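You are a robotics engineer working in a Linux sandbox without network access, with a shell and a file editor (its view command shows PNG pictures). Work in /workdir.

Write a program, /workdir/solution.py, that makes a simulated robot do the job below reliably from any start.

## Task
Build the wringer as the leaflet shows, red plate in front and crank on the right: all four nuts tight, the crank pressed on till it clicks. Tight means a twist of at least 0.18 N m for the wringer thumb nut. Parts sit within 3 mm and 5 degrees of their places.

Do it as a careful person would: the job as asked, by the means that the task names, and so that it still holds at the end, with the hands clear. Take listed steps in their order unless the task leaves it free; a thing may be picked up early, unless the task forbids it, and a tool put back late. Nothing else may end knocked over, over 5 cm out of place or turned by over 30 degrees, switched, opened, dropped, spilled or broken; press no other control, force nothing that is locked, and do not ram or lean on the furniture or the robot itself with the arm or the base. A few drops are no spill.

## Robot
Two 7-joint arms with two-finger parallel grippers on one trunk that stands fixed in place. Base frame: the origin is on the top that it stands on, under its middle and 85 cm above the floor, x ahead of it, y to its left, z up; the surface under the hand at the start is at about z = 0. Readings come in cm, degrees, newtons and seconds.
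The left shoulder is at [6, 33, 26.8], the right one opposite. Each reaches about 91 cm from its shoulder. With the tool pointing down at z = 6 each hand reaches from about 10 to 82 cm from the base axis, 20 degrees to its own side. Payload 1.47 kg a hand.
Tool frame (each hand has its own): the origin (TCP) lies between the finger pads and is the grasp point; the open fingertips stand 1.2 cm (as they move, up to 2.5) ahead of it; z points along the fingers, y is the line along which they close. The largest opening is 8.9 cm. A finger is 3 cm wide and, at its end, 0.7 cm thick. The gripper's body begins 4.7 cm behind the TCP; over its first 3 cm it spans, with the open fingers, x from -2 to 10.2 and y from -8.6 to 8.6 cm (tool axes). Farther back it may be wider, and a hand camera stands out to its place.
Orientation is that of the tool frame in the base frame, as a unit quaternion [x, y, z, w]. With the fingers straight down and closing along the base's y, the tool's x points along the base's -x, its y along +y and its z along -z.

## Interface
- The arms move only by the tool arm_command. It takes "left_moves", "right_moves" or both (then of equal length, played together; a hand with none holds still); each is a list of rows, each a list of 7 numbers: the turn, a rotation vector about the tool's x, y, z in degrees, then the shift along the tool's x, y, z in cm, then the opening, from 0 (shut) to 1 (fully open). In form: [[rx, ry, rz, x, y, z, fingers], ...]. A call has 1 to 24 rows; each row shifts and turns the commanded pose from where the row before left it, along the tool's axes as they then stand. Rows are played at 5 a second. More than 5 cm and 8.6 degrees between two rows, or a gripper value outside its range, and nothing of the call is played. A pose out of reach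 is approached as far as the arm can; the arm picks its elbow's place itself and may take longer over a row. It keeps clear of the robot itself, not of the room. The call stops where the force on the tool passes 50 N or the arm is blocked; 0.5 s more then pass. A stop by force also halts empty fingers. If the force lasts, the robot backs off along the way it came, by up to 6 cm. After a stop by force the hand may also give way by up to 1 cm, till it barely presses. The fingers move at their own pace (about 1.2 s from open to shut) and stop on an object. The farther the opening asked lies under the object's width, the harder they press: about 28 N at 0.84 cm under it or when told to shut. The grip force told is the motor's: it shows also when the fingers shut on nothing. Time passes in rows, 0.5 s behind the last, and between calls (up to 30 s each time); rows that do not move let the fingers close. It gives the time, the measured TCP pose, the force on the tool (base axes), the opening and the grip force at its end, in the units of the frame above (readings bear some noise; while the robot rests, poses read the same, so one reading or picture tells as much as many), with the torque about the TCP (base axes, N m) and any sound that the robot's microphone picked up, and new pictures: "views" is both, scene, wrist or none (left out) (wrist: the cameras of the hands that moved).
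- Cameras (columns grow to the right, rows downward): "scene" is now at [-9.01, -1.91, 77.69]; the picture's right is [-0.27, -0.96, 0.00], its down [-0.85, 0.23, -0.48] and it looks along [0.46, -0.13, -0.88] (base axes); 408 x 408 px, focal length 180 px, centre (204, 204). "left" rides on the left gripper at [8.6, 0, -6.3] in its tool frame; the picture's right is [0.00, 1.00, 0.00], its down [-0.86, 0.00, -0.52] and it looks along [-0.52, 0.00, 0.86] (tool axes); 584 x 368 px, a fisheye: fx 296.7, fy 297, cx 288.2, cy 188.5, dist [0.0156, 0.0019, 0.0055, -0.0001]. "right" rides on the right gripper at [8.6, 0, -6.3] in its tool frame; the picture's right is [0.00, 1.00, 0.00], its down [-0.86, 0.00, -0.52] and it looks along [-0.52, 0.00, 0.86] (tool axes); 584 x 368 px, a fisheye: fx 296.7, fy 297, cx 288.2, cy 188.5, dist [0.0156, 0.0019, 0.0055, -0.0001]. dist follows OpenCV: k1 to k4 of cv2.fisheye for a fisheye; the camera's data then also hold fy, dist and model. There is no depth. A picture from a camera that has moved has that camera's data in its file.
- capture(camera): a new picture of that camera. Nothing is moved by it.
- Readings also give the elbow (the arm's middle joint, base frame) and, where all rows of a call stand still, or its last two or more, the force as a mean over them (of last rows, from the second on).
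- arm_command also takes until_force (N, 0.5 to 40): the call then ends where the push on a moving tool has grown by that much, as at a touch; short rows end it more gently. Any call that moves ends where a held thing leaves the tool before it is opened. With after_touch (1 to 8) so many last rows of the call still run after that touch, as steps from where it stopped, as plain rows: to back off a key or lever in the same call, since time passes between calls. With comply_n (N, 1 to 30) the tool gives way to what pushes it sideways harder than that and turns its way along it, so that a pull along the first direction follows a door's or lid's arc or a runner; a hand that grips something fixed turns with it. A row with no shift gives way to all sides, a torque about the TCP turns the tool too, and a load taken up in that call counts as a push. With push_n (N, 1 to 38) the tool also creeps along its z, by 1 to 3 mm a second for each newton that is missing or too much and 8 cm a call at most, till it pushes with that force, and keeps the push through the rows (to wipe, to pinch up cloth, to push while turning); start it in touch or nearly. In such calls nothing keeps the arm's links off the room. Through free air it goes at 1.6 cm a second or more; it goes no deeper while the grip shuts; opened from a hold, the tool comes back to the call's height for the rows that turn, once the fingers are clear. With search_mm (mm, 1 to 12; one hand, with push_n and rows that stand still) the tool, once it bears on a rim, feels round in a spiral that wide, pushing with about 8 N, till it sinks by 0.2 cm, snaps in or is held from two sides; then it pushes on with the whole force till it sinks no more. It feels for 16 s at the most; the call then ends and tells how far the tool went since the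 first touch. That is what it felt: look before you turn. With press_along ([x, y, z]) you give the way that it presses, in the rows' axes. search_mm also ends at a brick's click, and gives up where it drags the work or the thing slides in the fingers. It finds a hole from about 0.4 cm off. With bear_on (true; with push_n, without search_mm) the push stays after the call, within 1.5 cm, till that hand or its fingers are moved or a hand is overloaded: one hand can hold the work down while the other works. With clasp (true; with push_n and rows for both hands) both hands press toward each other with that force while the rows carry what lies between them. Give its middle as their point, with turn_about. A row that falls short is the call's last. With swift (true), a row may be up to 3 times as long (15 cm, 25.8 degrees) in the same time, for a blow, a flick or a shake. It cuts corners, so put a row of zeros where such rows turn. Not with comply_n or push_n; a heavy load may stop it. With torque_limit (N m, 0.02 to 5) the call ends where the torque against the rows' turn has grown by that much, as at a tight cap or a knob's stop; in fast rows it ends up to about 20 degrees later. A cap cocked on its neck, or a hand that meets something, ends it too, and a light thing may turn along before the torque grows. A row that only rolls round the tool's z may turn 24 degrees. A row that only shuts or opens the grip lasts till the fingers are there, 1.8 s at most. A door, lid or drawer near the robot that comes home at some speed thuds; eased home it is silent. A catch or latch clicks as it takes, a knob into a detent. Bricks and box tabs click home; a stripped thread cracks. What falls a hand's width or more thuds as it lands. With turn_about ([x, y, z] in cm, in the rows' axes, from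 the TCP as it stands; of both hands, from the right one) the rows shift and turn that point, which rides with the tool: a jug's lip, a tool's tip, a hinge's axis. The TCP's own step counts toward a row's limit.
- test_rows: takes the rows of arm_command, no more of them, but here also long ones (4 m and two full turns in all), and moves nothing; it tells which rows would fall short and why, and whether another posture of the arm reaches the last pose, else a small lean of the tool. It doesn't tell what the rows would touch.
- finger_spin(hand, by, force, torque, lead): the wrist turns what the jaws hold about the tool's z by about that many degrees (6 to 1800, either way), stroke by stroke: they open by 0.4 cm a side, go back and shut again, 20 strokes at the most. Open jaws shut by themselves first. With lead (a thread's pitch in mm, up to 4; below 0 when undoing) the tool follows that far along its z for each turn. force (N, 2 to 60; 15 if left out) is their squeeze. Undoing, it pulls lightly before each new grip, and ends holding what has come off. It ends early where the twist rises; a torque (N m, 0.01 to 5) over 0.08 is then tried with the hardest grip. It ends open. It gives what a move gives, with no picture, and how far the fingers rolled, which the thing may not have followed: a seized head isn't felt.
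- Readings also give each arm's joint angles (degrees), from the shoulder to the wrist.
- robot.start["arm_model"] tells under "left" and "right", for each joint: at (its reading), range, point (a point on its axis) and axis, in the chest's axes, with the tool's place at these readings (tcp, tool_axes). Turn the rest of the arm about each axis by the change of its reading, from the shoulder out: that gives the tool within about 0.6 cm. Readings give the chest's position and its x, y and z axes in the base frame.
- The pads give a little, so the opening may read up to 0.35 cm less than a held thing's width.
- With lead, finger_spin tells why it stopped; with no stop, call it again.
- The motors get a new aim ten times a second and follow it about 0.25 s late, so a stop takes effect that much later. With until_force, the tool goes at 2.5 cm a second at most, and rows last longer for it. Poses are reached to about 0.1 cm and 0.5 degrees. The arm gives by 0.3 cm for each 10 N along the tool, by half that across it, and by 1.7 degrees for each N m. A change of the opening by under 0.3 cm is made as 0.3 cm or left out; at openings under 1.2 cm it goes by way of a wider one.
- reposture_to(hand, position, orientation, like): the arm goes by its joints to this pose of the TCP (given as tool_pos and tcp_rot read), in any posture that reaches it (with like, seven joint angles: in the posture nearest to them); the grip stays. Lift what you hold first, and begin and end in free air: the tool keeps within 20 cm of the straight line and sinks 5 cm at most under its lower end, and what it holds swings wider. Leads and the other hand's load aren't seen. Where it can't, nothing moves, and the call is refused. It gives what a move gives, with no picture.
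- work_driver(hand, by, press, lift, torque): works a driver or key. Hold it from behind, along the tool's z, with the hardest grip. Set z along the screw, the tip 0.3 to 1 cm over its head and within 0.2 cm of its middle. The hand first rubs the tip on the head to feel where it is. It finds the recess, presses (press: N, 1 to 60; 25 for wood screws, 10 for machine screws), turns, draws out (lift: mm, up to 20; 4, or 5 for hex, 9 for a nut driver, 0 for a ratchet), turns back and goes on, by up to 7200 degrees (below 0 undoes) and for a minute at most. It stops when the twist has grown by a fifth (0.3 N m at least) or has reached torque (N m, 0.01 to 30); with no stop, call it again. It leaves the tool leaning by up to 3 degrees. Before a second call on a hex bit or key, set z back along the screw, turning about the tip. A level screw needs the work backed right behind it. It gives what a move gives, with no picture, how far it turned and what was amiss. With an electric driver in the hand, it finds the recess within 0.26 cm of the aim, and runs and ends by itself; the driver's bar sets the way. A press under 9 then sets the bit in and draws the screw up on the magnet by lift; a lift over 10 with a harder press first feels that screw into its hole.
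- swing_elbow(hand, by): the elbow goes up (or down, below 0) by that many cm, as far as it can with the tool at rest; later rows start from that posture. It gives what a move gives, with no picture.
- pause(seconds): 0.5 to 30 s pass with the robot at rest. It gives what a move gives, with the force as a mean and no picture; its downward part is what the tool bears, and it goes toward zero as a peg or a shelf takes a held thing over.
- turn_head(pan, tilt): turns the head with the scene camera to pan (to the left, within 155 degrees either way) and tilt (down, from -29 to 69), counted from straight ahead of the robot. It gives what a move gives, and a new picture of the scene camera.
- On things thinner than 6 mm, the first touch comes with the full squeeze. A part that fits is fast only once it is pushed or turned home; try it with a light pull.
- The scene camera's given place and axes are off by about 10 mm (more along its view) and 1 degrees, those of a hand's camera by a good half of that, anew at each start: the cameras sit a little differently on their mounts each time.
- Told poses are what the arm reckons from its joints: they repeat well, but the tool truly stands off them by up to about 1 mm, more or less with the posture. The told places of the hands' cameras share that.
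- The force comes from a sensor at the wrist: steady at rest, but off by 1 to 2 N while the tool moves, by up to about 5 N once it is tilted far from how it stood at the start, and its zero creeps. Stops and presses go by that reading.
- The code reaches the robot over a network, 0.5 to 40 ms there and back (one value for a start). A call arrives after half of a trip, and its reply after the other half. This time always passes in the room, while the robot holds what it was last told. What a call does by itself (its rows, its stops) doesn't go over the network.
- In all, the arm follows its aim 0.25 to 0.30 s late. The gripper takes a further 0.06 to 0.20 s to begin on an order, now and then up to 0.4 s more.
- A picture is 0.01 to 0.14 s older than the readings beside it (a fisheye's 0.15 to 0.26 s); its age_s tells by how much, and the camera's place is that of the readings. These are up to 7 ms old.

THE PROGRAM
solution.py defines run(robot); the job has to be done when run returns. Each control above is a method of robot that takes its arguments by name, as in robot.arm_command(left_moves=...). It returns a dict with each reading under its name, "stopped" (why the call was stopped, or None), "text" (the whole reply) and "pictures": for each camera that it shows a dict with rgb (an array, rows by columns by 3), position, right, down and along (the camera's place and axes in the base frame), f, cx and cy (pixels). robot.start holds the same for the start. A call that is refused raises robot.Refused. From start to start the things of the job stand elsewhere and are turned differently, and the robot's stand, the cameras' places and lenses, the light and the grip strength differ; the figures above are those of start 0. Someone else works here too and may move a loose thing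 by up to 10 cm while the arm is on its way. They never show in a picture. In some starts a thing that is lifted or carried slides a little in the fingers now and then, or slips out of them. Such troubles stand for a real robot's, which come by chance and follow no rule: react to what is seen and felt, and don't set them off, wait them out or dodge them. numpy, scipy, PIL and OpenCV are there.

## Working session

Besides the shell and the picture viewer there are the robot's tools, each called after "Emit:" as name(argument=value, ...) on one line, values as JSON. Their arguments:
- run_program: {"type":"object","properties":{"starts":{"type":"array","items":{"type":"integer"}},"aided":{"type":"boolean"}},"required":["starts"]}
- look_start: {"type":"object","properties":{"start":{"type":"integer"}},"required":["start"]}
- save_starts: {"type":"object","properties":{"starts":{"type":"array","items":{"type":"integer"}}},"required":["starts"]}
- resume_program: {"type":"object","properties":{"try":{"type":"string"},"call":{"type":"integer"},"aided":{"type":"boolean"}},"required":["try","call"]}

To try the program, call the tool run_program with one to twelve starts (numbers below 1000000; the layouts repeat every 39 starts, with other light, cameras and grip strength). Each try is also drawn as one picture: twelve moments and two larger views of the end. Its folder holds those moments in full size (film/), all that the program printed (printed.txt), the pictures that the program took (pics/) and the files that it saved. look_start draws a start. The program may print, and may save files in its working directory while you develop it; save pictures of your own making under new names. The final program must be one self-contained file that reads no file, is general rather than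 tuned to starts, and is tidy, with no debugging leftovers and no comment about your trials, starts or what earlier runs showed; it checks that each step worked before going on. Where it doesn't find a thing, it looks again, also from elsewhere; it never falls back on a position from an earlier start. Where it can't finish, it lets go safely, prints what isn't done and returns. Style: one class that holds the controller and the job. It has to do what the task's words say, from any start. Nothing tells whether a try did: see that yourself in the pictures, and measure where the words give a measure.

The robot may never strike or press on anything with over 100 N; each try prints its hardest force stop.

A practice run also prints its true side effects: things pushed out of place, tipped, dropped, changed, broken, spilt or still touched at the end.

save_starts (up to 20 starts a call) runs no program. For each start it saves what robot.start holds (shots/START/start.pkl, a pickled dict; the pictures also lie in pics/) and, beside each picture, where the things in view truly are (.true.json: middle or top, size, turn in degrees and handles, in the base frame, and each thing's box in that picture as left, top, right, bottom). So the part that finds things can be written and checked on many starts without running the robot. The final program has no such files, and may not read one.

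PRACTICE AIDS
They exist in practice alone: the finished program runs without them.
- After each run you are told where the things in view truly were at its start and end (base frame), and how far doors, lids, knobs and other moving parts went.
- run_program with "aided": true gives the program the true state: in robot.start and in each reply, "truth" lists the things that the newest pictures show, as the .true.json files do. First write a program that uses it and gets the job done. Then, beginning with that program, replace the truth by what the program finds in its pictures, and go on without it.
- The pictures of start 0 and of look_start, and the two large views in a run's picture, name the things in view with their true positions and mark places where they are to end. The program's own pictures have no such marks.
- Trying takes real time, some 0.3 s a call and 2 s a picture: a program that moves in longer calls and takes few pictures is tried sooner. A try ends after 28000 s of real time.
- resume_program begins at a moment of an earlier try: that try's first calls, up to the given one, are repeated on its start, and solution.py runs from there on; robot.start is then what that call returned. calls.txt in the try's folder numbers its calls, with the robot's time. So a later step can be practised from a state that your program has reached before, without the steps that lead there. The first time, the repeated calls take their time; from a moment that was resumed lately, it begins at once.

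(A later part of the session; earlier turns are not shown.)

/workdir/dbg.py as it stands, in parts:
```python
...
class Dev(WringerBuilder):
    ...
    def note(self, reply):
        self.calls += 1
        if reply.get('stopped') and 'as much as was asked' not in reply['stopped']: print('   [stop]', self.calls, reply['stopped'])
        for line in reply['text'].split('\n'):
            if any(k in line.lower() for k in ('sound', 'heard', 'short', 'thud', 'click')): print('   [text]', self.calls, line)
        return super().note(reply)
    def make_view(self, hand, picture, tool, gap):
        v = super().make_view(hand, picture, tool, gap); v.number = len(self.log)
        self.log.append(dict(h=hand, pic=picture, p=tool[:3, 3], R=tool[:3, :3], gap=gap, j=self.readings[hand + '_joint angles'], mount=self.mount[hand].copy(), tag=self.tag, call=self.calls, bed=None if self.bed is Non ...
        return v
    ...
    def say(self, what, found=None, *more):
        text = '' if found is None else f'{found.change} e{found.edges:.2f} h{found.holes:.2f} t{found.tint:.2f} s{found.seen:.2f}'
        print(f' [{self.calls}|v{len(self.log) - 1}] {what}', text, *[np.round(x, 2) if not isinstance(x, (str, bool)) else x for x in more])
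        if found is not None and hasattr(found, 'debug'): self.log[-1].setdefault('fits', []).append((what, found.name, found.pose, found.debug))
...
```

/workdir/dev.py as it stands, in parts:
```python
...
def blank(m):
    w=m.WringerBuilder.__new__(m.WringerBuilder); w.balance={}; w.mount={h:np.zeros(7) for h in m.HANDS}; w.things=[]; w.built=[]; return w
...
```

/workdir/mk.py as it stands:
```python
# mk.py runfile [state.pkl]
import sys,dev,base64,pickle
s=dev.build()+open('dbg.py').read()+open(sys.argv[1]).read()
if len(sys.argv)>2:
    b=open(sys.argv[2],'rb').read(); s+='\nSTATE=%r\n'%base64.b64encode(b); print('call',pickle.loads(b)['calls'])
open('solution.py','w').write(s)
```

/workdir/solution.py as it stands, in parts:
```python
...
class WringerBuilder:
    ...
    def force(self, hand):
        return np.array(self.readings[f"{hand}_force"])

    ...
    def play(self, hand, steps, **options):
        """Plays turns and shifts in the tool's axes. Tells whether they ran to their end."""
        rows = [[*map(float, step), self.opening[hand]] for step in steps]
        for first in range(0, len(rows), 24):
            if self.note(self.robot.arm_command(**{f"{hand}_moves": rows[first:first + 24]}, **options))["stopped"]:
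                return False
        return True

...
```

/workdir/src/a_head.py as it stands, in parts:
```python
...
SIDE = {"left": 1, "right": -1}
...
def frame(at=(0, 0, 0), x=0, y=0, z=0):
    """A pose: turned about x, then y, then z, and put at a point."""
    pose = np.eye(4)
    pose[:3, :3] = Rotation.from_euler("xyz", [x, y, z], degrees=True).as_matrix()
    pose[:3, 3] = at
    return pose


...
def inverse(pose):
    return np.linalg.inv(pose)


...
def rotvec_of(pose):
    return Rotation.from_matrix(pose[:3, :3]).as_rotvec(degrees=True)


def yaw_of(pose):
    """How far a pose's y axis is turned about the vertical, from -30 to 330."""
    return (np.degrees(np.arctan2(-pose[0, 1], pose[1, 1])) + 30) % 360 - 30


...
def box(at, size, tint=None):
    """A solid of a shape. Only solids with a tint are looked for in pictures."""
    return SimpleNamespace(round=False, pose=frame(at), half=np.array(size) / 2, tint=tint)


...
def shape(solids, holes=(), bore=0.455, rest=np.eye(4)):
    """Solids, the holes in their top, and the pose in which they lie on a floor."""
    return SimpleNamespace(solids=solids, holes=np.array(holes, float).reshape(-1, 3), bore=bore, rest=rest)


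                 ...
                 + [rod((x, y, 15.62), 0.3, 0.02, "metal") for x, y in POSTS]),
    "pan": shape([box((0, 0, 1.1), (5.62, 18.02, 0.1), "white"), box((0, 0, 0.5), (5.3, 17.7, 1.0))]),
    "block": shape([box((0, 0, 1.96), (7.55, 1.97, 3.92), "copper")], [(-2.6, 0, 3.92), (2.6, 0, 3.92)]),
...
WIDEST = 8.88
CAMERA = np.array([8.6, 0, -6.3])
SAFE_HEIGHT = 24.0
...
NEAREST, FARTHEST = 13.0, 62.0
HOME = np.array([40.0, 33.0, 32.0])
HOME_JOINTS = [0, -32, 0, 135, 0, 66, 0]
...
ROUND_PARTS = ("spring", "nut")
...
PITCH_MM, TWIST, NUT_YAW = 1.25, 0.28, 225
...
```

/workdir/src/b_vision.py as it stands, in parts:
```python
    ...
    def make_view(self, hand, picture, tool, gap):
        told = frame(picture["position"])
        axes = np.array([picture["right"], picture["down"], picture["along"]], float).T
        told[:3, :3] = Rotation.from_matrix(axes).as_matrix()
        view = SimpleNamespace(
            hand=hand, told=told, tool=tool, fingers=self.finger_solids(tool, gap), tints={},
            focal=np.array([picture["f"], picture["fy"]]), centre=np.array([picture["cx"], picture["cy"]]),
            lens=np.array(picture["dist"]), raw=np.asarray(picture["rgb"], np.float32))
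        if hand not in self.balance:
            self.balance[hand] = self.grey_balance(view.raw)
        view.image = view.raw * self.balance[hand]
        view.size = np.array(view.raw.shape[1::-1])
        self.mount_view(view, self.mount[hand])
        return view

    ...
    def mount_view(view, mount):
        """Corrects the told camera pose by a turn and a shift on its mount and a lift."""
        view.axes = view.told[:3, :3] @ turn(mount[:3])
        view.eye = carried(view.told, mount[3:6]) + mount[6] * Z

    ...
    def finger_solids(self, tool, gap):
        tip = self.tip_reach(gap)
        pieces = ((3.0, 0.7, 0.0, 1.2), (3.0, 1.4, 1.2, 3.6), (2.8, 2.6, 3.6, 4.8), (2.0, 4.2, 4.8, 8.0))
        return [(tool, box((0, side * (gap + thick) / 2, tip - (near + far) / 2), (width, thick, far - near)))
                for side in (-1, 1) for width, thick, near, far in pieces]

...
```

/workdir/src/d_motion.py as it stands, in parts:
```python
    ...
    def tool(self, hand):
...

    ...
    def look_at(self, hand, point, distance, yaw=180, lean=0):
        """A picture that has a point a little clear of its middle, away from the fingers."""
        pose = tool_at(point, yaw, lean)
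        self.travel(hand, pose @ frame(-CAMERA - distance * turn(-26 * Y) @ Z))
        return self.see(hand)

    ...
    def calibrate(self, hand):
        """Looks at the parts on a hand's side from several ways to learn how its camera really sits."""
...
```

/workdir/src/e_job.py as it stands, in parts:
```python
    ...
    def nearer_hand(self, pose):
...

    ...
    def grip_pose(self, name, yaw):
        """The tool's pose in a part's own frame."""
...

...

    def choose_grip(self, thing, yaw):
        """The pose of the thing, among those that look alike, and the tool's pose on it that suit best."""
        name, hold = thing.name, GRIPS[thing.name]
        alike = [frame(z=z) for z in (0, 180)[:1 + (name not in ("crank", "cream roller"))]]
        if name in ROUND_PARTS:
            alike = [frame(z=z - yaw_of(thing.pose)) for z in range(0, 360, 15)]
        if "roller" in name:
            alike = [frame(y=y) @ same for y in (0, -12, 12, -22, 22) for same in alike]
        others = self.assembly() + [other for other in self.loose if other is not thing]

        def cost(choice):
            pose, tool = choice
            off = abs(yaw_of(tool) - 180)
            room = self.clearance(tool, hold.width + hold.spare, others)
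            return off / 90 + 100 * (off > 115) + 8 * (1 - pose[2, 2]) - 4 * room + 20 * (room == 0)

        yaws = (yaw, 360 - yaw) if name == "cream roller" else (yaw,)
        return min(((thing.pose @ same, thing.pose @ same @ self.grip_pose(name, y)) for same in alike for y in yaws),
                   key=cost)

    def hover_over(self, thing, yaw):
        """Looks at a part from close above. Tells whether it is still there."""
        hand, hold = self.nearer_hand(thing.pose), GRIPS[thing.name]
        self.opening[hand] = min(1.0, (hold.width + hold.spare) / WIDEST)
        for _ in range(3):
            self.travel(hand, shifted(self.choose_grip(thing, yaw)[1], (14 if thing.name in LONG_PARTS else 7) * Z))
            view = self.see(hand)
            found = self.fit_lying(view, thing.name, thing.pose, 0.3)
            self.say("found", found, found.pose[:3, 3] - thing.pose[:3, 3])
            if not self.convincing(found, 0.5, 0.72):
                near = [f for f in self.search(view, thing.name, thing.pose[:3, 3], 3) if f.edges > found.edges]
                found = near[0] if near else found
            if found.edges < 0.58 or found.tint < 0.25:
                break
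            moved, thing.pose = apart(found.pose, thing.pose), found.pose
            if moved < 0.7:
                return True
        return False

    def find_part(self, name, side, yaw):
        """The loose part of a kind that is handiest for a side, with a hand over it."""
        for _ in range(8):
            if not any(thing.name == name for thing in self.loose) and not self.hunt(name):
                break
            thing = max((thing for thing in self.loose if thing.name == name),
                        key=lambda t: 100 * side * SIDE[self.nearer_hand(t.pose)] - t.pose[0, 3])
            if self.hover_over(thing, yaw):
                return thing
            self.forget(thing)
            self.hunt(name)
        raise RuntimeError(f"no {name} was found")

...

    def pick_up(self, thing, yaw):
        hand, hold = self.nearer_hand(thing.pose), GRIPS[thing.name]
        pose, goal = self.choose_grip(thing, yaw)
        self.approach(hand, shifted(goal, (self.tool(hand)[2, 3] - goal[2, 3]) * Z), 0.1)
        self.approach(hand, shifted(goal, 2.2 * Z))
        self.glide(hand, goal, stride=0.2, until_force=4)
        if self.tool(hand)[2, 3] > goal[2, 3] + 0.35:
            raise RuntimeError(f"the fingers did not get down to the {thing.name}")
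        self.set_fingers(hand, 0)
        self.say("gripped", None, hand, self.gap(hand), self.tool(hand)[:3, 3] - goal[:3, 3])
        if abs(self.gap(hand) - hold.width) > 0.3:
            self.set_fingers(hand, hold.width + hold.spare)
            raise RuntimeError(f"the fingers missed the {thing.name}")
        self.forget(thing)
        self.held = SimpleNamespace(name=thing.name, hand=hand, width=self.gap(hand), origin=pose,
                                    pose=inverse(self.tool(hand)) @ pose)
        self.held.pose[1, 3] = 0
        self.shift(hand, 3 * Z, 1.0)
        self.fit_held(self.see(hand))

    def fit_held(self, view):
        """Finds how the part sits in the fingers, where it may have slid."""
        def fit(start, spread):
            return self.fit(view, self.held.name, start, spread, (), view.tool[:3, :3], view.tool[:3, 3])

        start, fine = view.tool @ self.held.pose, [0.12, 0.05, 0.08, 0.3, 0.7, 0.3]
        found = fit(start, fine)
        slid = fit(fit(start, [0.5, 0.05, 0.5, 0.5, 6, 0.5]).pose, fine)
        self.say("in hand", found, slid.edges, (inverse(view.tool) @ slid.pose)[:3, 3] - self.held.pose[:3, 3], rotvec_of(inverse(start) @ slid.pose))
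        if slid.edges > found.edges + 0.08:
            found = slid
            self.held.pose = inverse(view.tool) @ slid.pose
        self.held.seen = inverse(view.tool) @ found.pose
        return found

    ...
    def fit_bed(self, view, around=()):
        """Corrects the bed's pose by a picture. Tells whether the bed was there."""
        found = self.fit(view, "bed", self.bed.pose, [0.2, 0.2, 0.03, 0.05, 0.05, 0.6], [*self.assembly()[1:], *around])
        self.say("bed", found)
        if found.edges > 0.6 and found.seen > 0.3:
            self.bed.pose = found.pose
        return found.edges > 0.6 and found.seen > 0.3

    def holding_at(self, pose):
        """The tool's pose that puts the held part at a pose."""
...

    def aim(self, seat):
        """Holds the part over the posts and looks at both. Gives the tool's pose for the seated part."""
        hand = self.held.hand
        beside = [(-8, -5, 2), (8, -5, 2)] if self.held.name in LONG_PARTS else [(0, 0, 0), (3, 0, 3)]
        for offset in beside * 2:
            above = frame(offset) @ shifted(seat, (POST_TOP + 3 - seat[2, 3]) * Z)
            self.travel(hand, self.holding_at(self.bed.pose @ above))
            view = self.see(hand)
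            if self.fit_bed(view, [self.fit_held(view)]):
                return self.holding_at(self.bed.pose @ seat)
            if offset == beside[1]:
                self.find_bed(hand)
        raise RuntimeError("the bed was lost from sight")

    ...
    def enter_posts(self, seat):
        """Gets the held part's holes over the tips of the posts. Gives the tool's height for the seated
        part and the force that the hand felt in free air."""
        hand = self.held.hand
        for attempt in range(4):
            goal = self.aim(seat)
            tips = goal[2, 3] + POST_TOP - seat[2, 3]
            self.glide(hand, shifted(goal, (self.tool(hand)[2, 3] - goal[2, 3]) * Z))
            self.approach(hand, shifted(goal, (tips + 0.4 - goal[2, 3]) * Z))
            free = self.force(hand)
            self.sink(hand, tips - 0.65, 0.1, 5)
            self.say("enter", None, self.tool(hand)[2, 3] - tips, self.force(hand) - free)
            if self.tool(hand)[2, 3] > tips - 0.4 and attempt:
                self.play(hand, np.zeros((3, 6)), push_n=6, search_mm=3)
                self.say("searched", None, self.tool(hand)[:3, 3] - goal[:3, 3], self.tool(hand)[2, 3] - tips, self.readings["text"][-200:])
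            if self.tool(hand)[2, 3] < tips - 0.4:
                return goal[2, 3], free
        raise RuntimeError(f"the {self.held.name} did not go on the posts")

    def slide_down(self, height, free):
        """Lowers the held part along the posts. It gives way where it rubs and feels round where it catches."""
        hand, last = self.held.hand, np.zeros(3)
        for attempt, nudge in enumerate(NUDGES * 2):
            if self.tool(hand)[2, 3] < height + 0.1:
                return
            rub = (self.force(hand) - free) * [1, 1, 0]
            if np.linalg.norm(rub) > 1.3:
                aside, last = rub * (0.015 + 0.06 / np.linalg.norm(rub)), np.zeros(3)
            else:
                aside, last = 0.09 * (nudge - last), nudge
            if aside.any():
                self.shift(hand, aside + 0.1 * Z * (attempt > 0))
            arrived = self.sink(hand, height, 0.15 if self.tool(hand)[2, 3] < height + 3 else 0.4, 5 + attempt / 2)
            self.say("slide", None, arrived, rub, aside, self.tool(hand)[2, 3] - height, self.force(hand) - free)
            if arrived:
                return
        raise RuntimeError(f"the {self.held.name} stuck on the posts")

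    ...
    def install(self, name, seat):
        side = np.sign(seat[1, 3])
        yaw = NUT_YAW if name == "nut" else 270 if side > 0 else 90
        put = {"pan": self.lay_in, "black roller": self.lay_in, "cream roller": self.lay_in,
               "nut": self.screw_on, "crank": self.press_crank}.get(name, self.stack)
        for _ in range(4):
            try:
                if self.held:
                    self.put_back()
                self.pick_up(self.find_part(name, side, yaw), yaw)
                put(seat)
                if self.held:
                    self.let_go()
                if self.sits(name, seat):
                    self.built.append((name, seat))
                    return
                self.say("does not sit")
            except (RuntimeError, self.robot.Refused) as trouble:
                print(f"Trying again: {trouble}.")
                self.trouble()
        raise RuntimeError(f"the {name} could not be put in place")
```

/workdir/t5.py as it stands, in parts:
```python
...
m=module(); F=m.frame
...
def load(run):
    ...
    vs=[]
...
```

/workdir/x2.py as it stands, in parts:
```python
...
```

View /workdir/v/a.png

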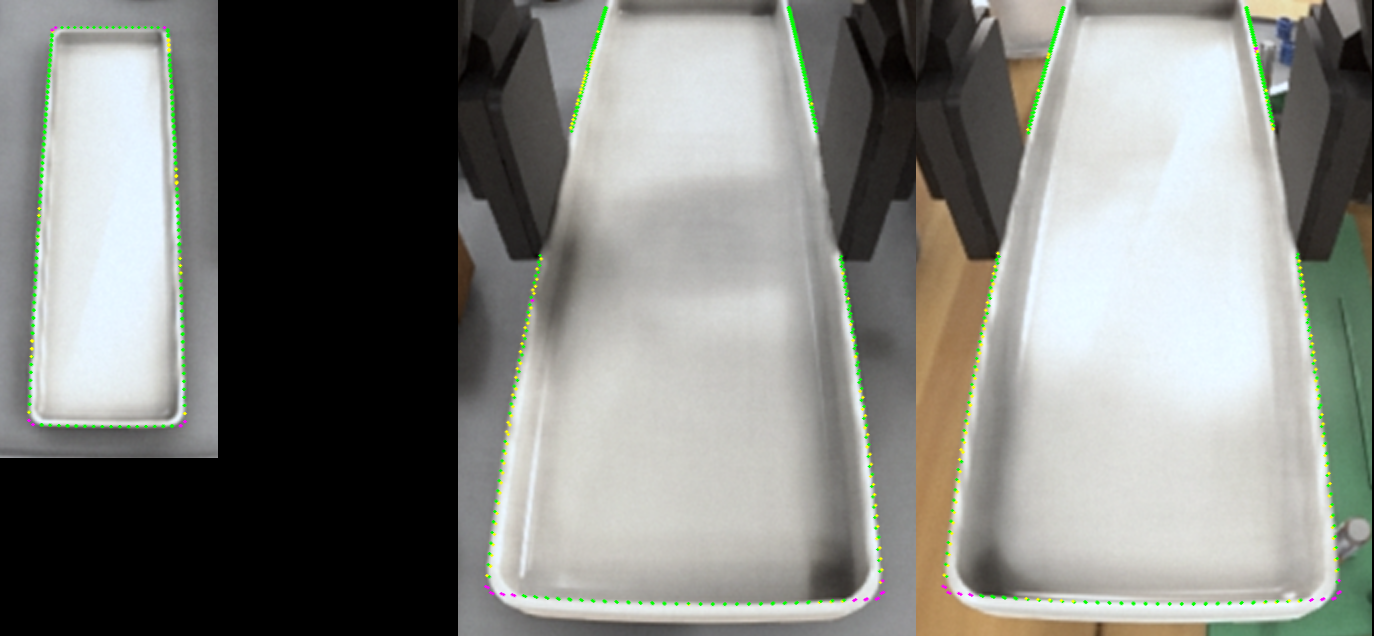

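```bash
cd /workdir && cp -r src src_old2 && python - <<'E'
import re
def sub(f,a,b):
    s=open(f).read(); assert s.count(a)==1,(f,a,s.count(a)); open(f,'w').write(s.replace(a,b))
sub('src/a_head.py','''    "pan": shape([box((0, 0, 1.1), (5.62, 18.02, 0.1), "white"), box((0, 0, 0.5), (5.3, 17.7, 1.0))]),''',
'''    "pan": shape([box((0, 0, 1.1), (5.62, 18.02, 0.1), "white"), box((0, 0, 1.1), (5.2, 17.56, 0.1), "white"),
                  box((0, 0, 0.5), (5.3, 17.7, 1.0))]),''')
sub('src/b_vision.py','''        told = frame(picture["position"])
        axes = np.array([picture["right"], picture["down"], picture["along"]], float).T
        told[:3, :3] = Rotation.from_matrix(axes).as_matrix()
        view = SimpleNamespace(
            hand=hand, told=told, tool=tool, fingers=self.finger_solids(tool, gap), tints={},
''','''        view = SimpleNamespace(
            hand=hand, told=tool @ CAMERA, tool=tool, fingers=self.finger_solids(tool, gap), tints={},
''')
sub('src/a_head.py','CAMERA = np.array([8.6, 0, -6.3])','CAMERA = frame((8.6, 0, -6.3), x=-31, z=90)')
sub('src/d_motion.py','frame(-CAMERA - distance','frame(-CAMERA[:3, 3] - distance')
E
cat > t8.py <<'E'
from t5 import *
from scipy.spatial.transform import Rotation as R
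for run in ('017_start30','017_start21','017_start2'):
  L=pickle.load(open(f'runs/{run}/views.pkl','rb'))
  for h in ('left','right'):
    rs=R.from_matrix([v['R'].T@np.array([v['pic'][k] for k in('right','down','along')]).T for v in L if v['h']==h])
    print(run,h,rs.mean().as_euler('xyz',degrees=True), (rs*rs.mean().inv()).as_rotvec(degrees=True).std(0))
E
python t8.py
```

```text
017_start30 left [-31.109   0.011  90.058] [0.056 0.054 0.048]
017_start30 right [-31.103  -0.007  90.07 ] [0.05  0.048 0.05 ]
017_start21 left [-31.111  -0.042  89.989] [0.054 0.063 0.05 ]
017_start21 right [-31.151  -0.046  89.995] [0.045 0.07  0.046]
017_start2 left [-31.146  -0.009  90.052] [0.048 0.052 0.042]
017_start2 right [-31.136  -0.015  90.04 ] [0.048 0.044 0.046]
```

```bash
cd /workdir && sed -i 's/x=-31, z=90/x=-31.1, z=90/' src/a_head.py && cat > t10.py <<'E'
from t5 import *
# offline recalibration, then the in-hand fits again
def recal(run,mode):
    L=pickle.load(open(f'runs/{run}/views.pkl','rb')); w=blank(m); w.say=lambda *a:None
    def mk(i):
        v=L[i];T=F(v['p']);T[:3,:3]=v['R']; vw=w.make_view(v['h'],v['pic'],T,v['gap'])
        if mode: vw.told[:3,:3]=m.Rotation.from_matrix(np.array([v['pic'][k] for k in('right','down','along')]).T).as_matrix(); w.mount_view(vw,w.mount[v['h']])
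        return vw
    it=iter(range(18)); w.look_at=lambda *a:mk(next(it))
    for h in m.HANDS: w.calibrate(h)
    return w,mk,L
if __name__=='__main__':
  for mode in (0,1):
    w,mk,L=recal('017_start30',mode)
    for i in (21,22,26,27,38,39,50,51,58,59,62,63,71,72,85,86,91,92,95,96):
        v=mk(i); what,name,pose,_=[f for f in L[i]['fits'] if f[0]=='in hand'][0]
        gp=m.inverse(w.grip_pose(name,0)); loc=m.inverse(v.tool)@pose
        yaw=min((0,90,180,270,225,45,135,315),key=lambda y:np.linalg.norm(m.rotvec_of(w.grip_pose(name,y)@loc)))
        f=w.fit(v,name,v.tool@m.inverse(w.grip_pose(name,yaw)),[0.12,0.05,0.08,0.3,0.7,0.3],(),v.tool[:3,:3],v.tool[:3,3])
        print(i,name,f.change.round(2),round(f.edges,2),round(f.holes,2))
E
time python t10.py
```

```text
left [-0.7   0.46 -0.54  0.32 -0.27 -0.06  0.03] 0.14
right [ 0.44  0.39 -0.27 -0.35 -0.   -0.4  -0.02] 0.12
21 pan [ 0.04 -0.03  0.05  0.02  0.2  -0.02] 0.83 0.0
22 pan [ 0.04 -0.01  0.04  0.01  0.12  0.01] 0.83 0.0
26 block [-0.02 -0.    0.1  -0.29 -0.91  0.3 ] 0.86 1.0
27 block [-0.02  0.    0.1  -0.31 -0.64  0.29] 0.83 1.0
38 block [-0.04  0.   -0.01 -0.16 -0.66  0.13] 0.87 1.0
39 block [-0.04  0.   -0.01 -0.16 -0.19  0.1 ] 0.85 1.0
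50 plate [-0.14 -0.    0.07 -0.13 -0.37  0.12] 0.88 0.98
51 plate [-0.01  0.01 -0.   -0.12 -0.73  0.05] 0.86 0.98
58 spring [ 0.07 -0.03 -0.05 -0.02 -0.02 -0.  ] 0.56 0.17
59 spring [-0.13  0.01 -0.08 -0.02  0.09  0.  ] 0.48 0.52
62 spring [ 0.    0.03  0.06 -0.02  0.32  0.  ] 0.65 0.95
63 spring [ 0.02  0.02 -0.06  0.02  0.12 -0.  ] 0.63 0.49
71 spring [ 0.04 -0.02 -0.08  0.    0.19 -0.  ] 0.64 0.24
72 spring [-0.03 -0.01  0.06  0.   -0.41  0.  ] 0.6 0.48
85 spring [-0.01  0.03  0.07 -0.01  0.06  0.  ] 0.63 0.84
86 spring [ 0.03  0.03 -0.08  0.01  0.3  -0.  ] 0.64 0.42
91 spring [ 0.    0.04  0.06 -0.    0.15  0.  ] 0.69 0.9
92 spring [-0.    0.01  0.02 -0.05 -0.34 -0.  ] 0.66 0.57
95 bridge [-0.05  0.   -0.01  0.08  0.69  0.01] 0.74 0.42
96 bridge [-0.04  0.02 -0.05  0.19  0.09  0.02] 0.81 0.31
left [-0.75  0.57 -0.72  0.27 -0.3  -0.08  0.02] 0.09
right [ 0.47  0.33 -0.34 -0.31 -0.01 -0.3  -0.02] 0.12
21 pan [ 0.   -0.01  0.16 -0.01  0.34  0.03] 0.83 0.0
22 pan [-0.01 -0.01  0.13  0.02  0.1   0.1 ] 0.83 0.0
26 block [ 0.01 -0.02  0.11 -0.27 -0.89  0.27] 0.86 1.0
27 block [ 0.   -0.02  0.09 -0.29 -0.71  0.27] 0.83 1.0
38 block [-0.01 -0.01 -0.01 -0.13 -0.68  0.07] 0.87 1.0
39 block [-0.03  0.01 -0.04 -0.14 -0.3   0.04] 0.85 1.0
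50 plate [-0.12 -0.02  0.07 -0.08 -0.37  0.09] 0.88 0.98
51 plate [ 0.01 -0.01 -0.01 -0.1  -0.82  0.04] 0.86 0.98
58 spring [ 0.08 -0.06 -0.01 -0.03  0.    0.  ] 0.67 0.38
59 spring [-0.1   0.01 -0.05 -0.03 -0.09 -0.  ] 0.51 0.57
62 spring [ 0.03  0.01  0.06 -0.02  0.28  0.  ] 0.65 0.9
63 spring [ 0.02  0.01 -0.06  0.02  0.12 -0.  ] 0.61 0.49
71 spring [ 0.04  0.01 -0.04 -0.01 -0.01 -0.  ] 0.58 0.24
72 spring [-0.01 -0.01  0.06  0.02 -0.45  0.  ] 0.56 0.43
85 spring [0.   0.01 0.06 0.   0.05 0.  ] 0.63 0.84
86 spring [ 0.05  0.02 -0.07  0.04  0.32 -0.  ] 0.68 0.47
91 spring [ 0.02  0.03  0.06 -0.01  0.12  0.  ] 0.69 0.9
92 spring [-0.01  0.01  0.01 -0.06 -0.28 -0.  ] 0.65 0.57
95 bridge [-0.02 -0.02 -0.01  0.31  0.68 -0.12] 0.73 0.42
96 bridge [-0.02 -0.02 -0.07  0.25  0.01 -0.08] 0.82 0.33
real	0m27.887s
user	0m54.112s
sys	0m0.850s
```

```bash
cd /workdir && cat > ed.py <<'E'
def sub(f,a,b):
    f='src/'+f; s=open(f).read(); assert s.count(a)==1,(f,a,s.count(a)); open(f,'w').write(s.replace(a,b))
def cut(f,a,b,new):
    f='src/'+f; s=open(f).read(); i=s.index(a); j=s.index(b,i) if b else len(s); open(f,'w').write(s[:i]+new+s[j:])
E
python - <<'E'
from ed import *
sub('a_head.py','HOME = np.array([40.0, 33.0, 32.0])','HOME = np.array([37.0, 46.0, 32.0])')
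sub('e_job.py','def choose_grip(self, thing, yaw):','def choose_grip(self, thing, side):')
sub('e_job.py','''        yaws = (yaw, 360 - yaw) if name == "cream roller" else (yaw,)
''','''        yaw = NUT_YAW if name == "nut" else 180 + 90 * (side or SIDE[self.nearer_hand(thing.pose)])
        yaws = (yaw, 360 - yaw) if name == "cream roller" else (yaw,)
''')
sub('e_job.py','def hover_over(self, thing, yaw):','def hover_over(self, thing, side):')
sub('e_job.py','self.choose_grip(thing, yaw)[1]','self.choose_grip(thing, side)[1]')
sub('e_job.py','def find_part(self, name, side, yaw):','def find_part(self, name, side):')
sub('e_job.py','self.hover_over(thing, yaw)','self.hover_over(thing, side)')
sub('e_job.py','def pick_up(self, thing, yaw):','def pick_up(self, thing, side):')
sub('e_job.py','= self.choose_grip(thing, yaw)\n','= self.choose_grip(thing, side)\n')
sub('e_job.py','''        yaw = NUT_YAW if name == "nut" else 270 if side > 0 else 90
''','')
sub('e_job.py','self.pick_up(self.find_part(name, side, yaw), yaw)','self.pick_up(self.find_part(name, side), side)')
sub('e_job.py','''        if slid.edges > found.edges + 0.08:
''','''        if self.held.name in ROUND_PARTS:
            found.pose = start
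        elif slid.edges > found.edges + 0.08:
''')
sub('e_job.py','''        if found.edges > 0.6 and found.seen > 0.3:
            self.bed.pose = found.pose
        return found.edges > 0.6 and found.seen > 0.3''','''        if found.edges > 0.6 and found.seen > 0.15:
            self.bed.pose = found.pose
        return found.edges > 0.6 and found.seen > 0.15''')
sub('e_job.py','''        beside = [(-8, -5, 2), (8, -5, 2)] if''','''        end = np.sign(yaw_of(self.holding_at(seat)) - 180)
        beside = [(8, 5 * end, 1), (-8, 5 * end, 1)] if''')
sub('e_job.py','''            if self.tool(hand)[2, 3] > tips - 0.4 and attempt:''','''            if self.tool(hand)[2, 3] > tips - 0.4:''')
sub('e_job.py''',''', self.tool(hand)[2, 3] - tips, self.readings["text"][-200:])''',''', self.tool(hand)[2, 3] - tips)''')
sub('e_job.py','''            rub = (self.force(hand) - free) * [1, 1, 0]
''','''            if attempt in (1, 8):
                before = self.tool(hand)[:3, 3]
                self.play(hand, np.zeros((3, 6)), push_n=5, search_mm=2)
                self.say("felt", None, self.tool(hand)[:3, 3] - before, self.force(hand) - free)
                continue
            rub = (self.force(hand) - free) * [1, 1, 0]
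''')
E
sed -i "s/print('   \[stop\]', self.calls, reply\['stopped'\])/print('   [stop]', self.calls, reply['stopped'][:150].replace('; the commanded pose is now the measured one',''))/" dbg.py
python mk.py x2.py && python -c "import ast;ast.parse(open('solution.py').read())"
```

```text
(no output)
```

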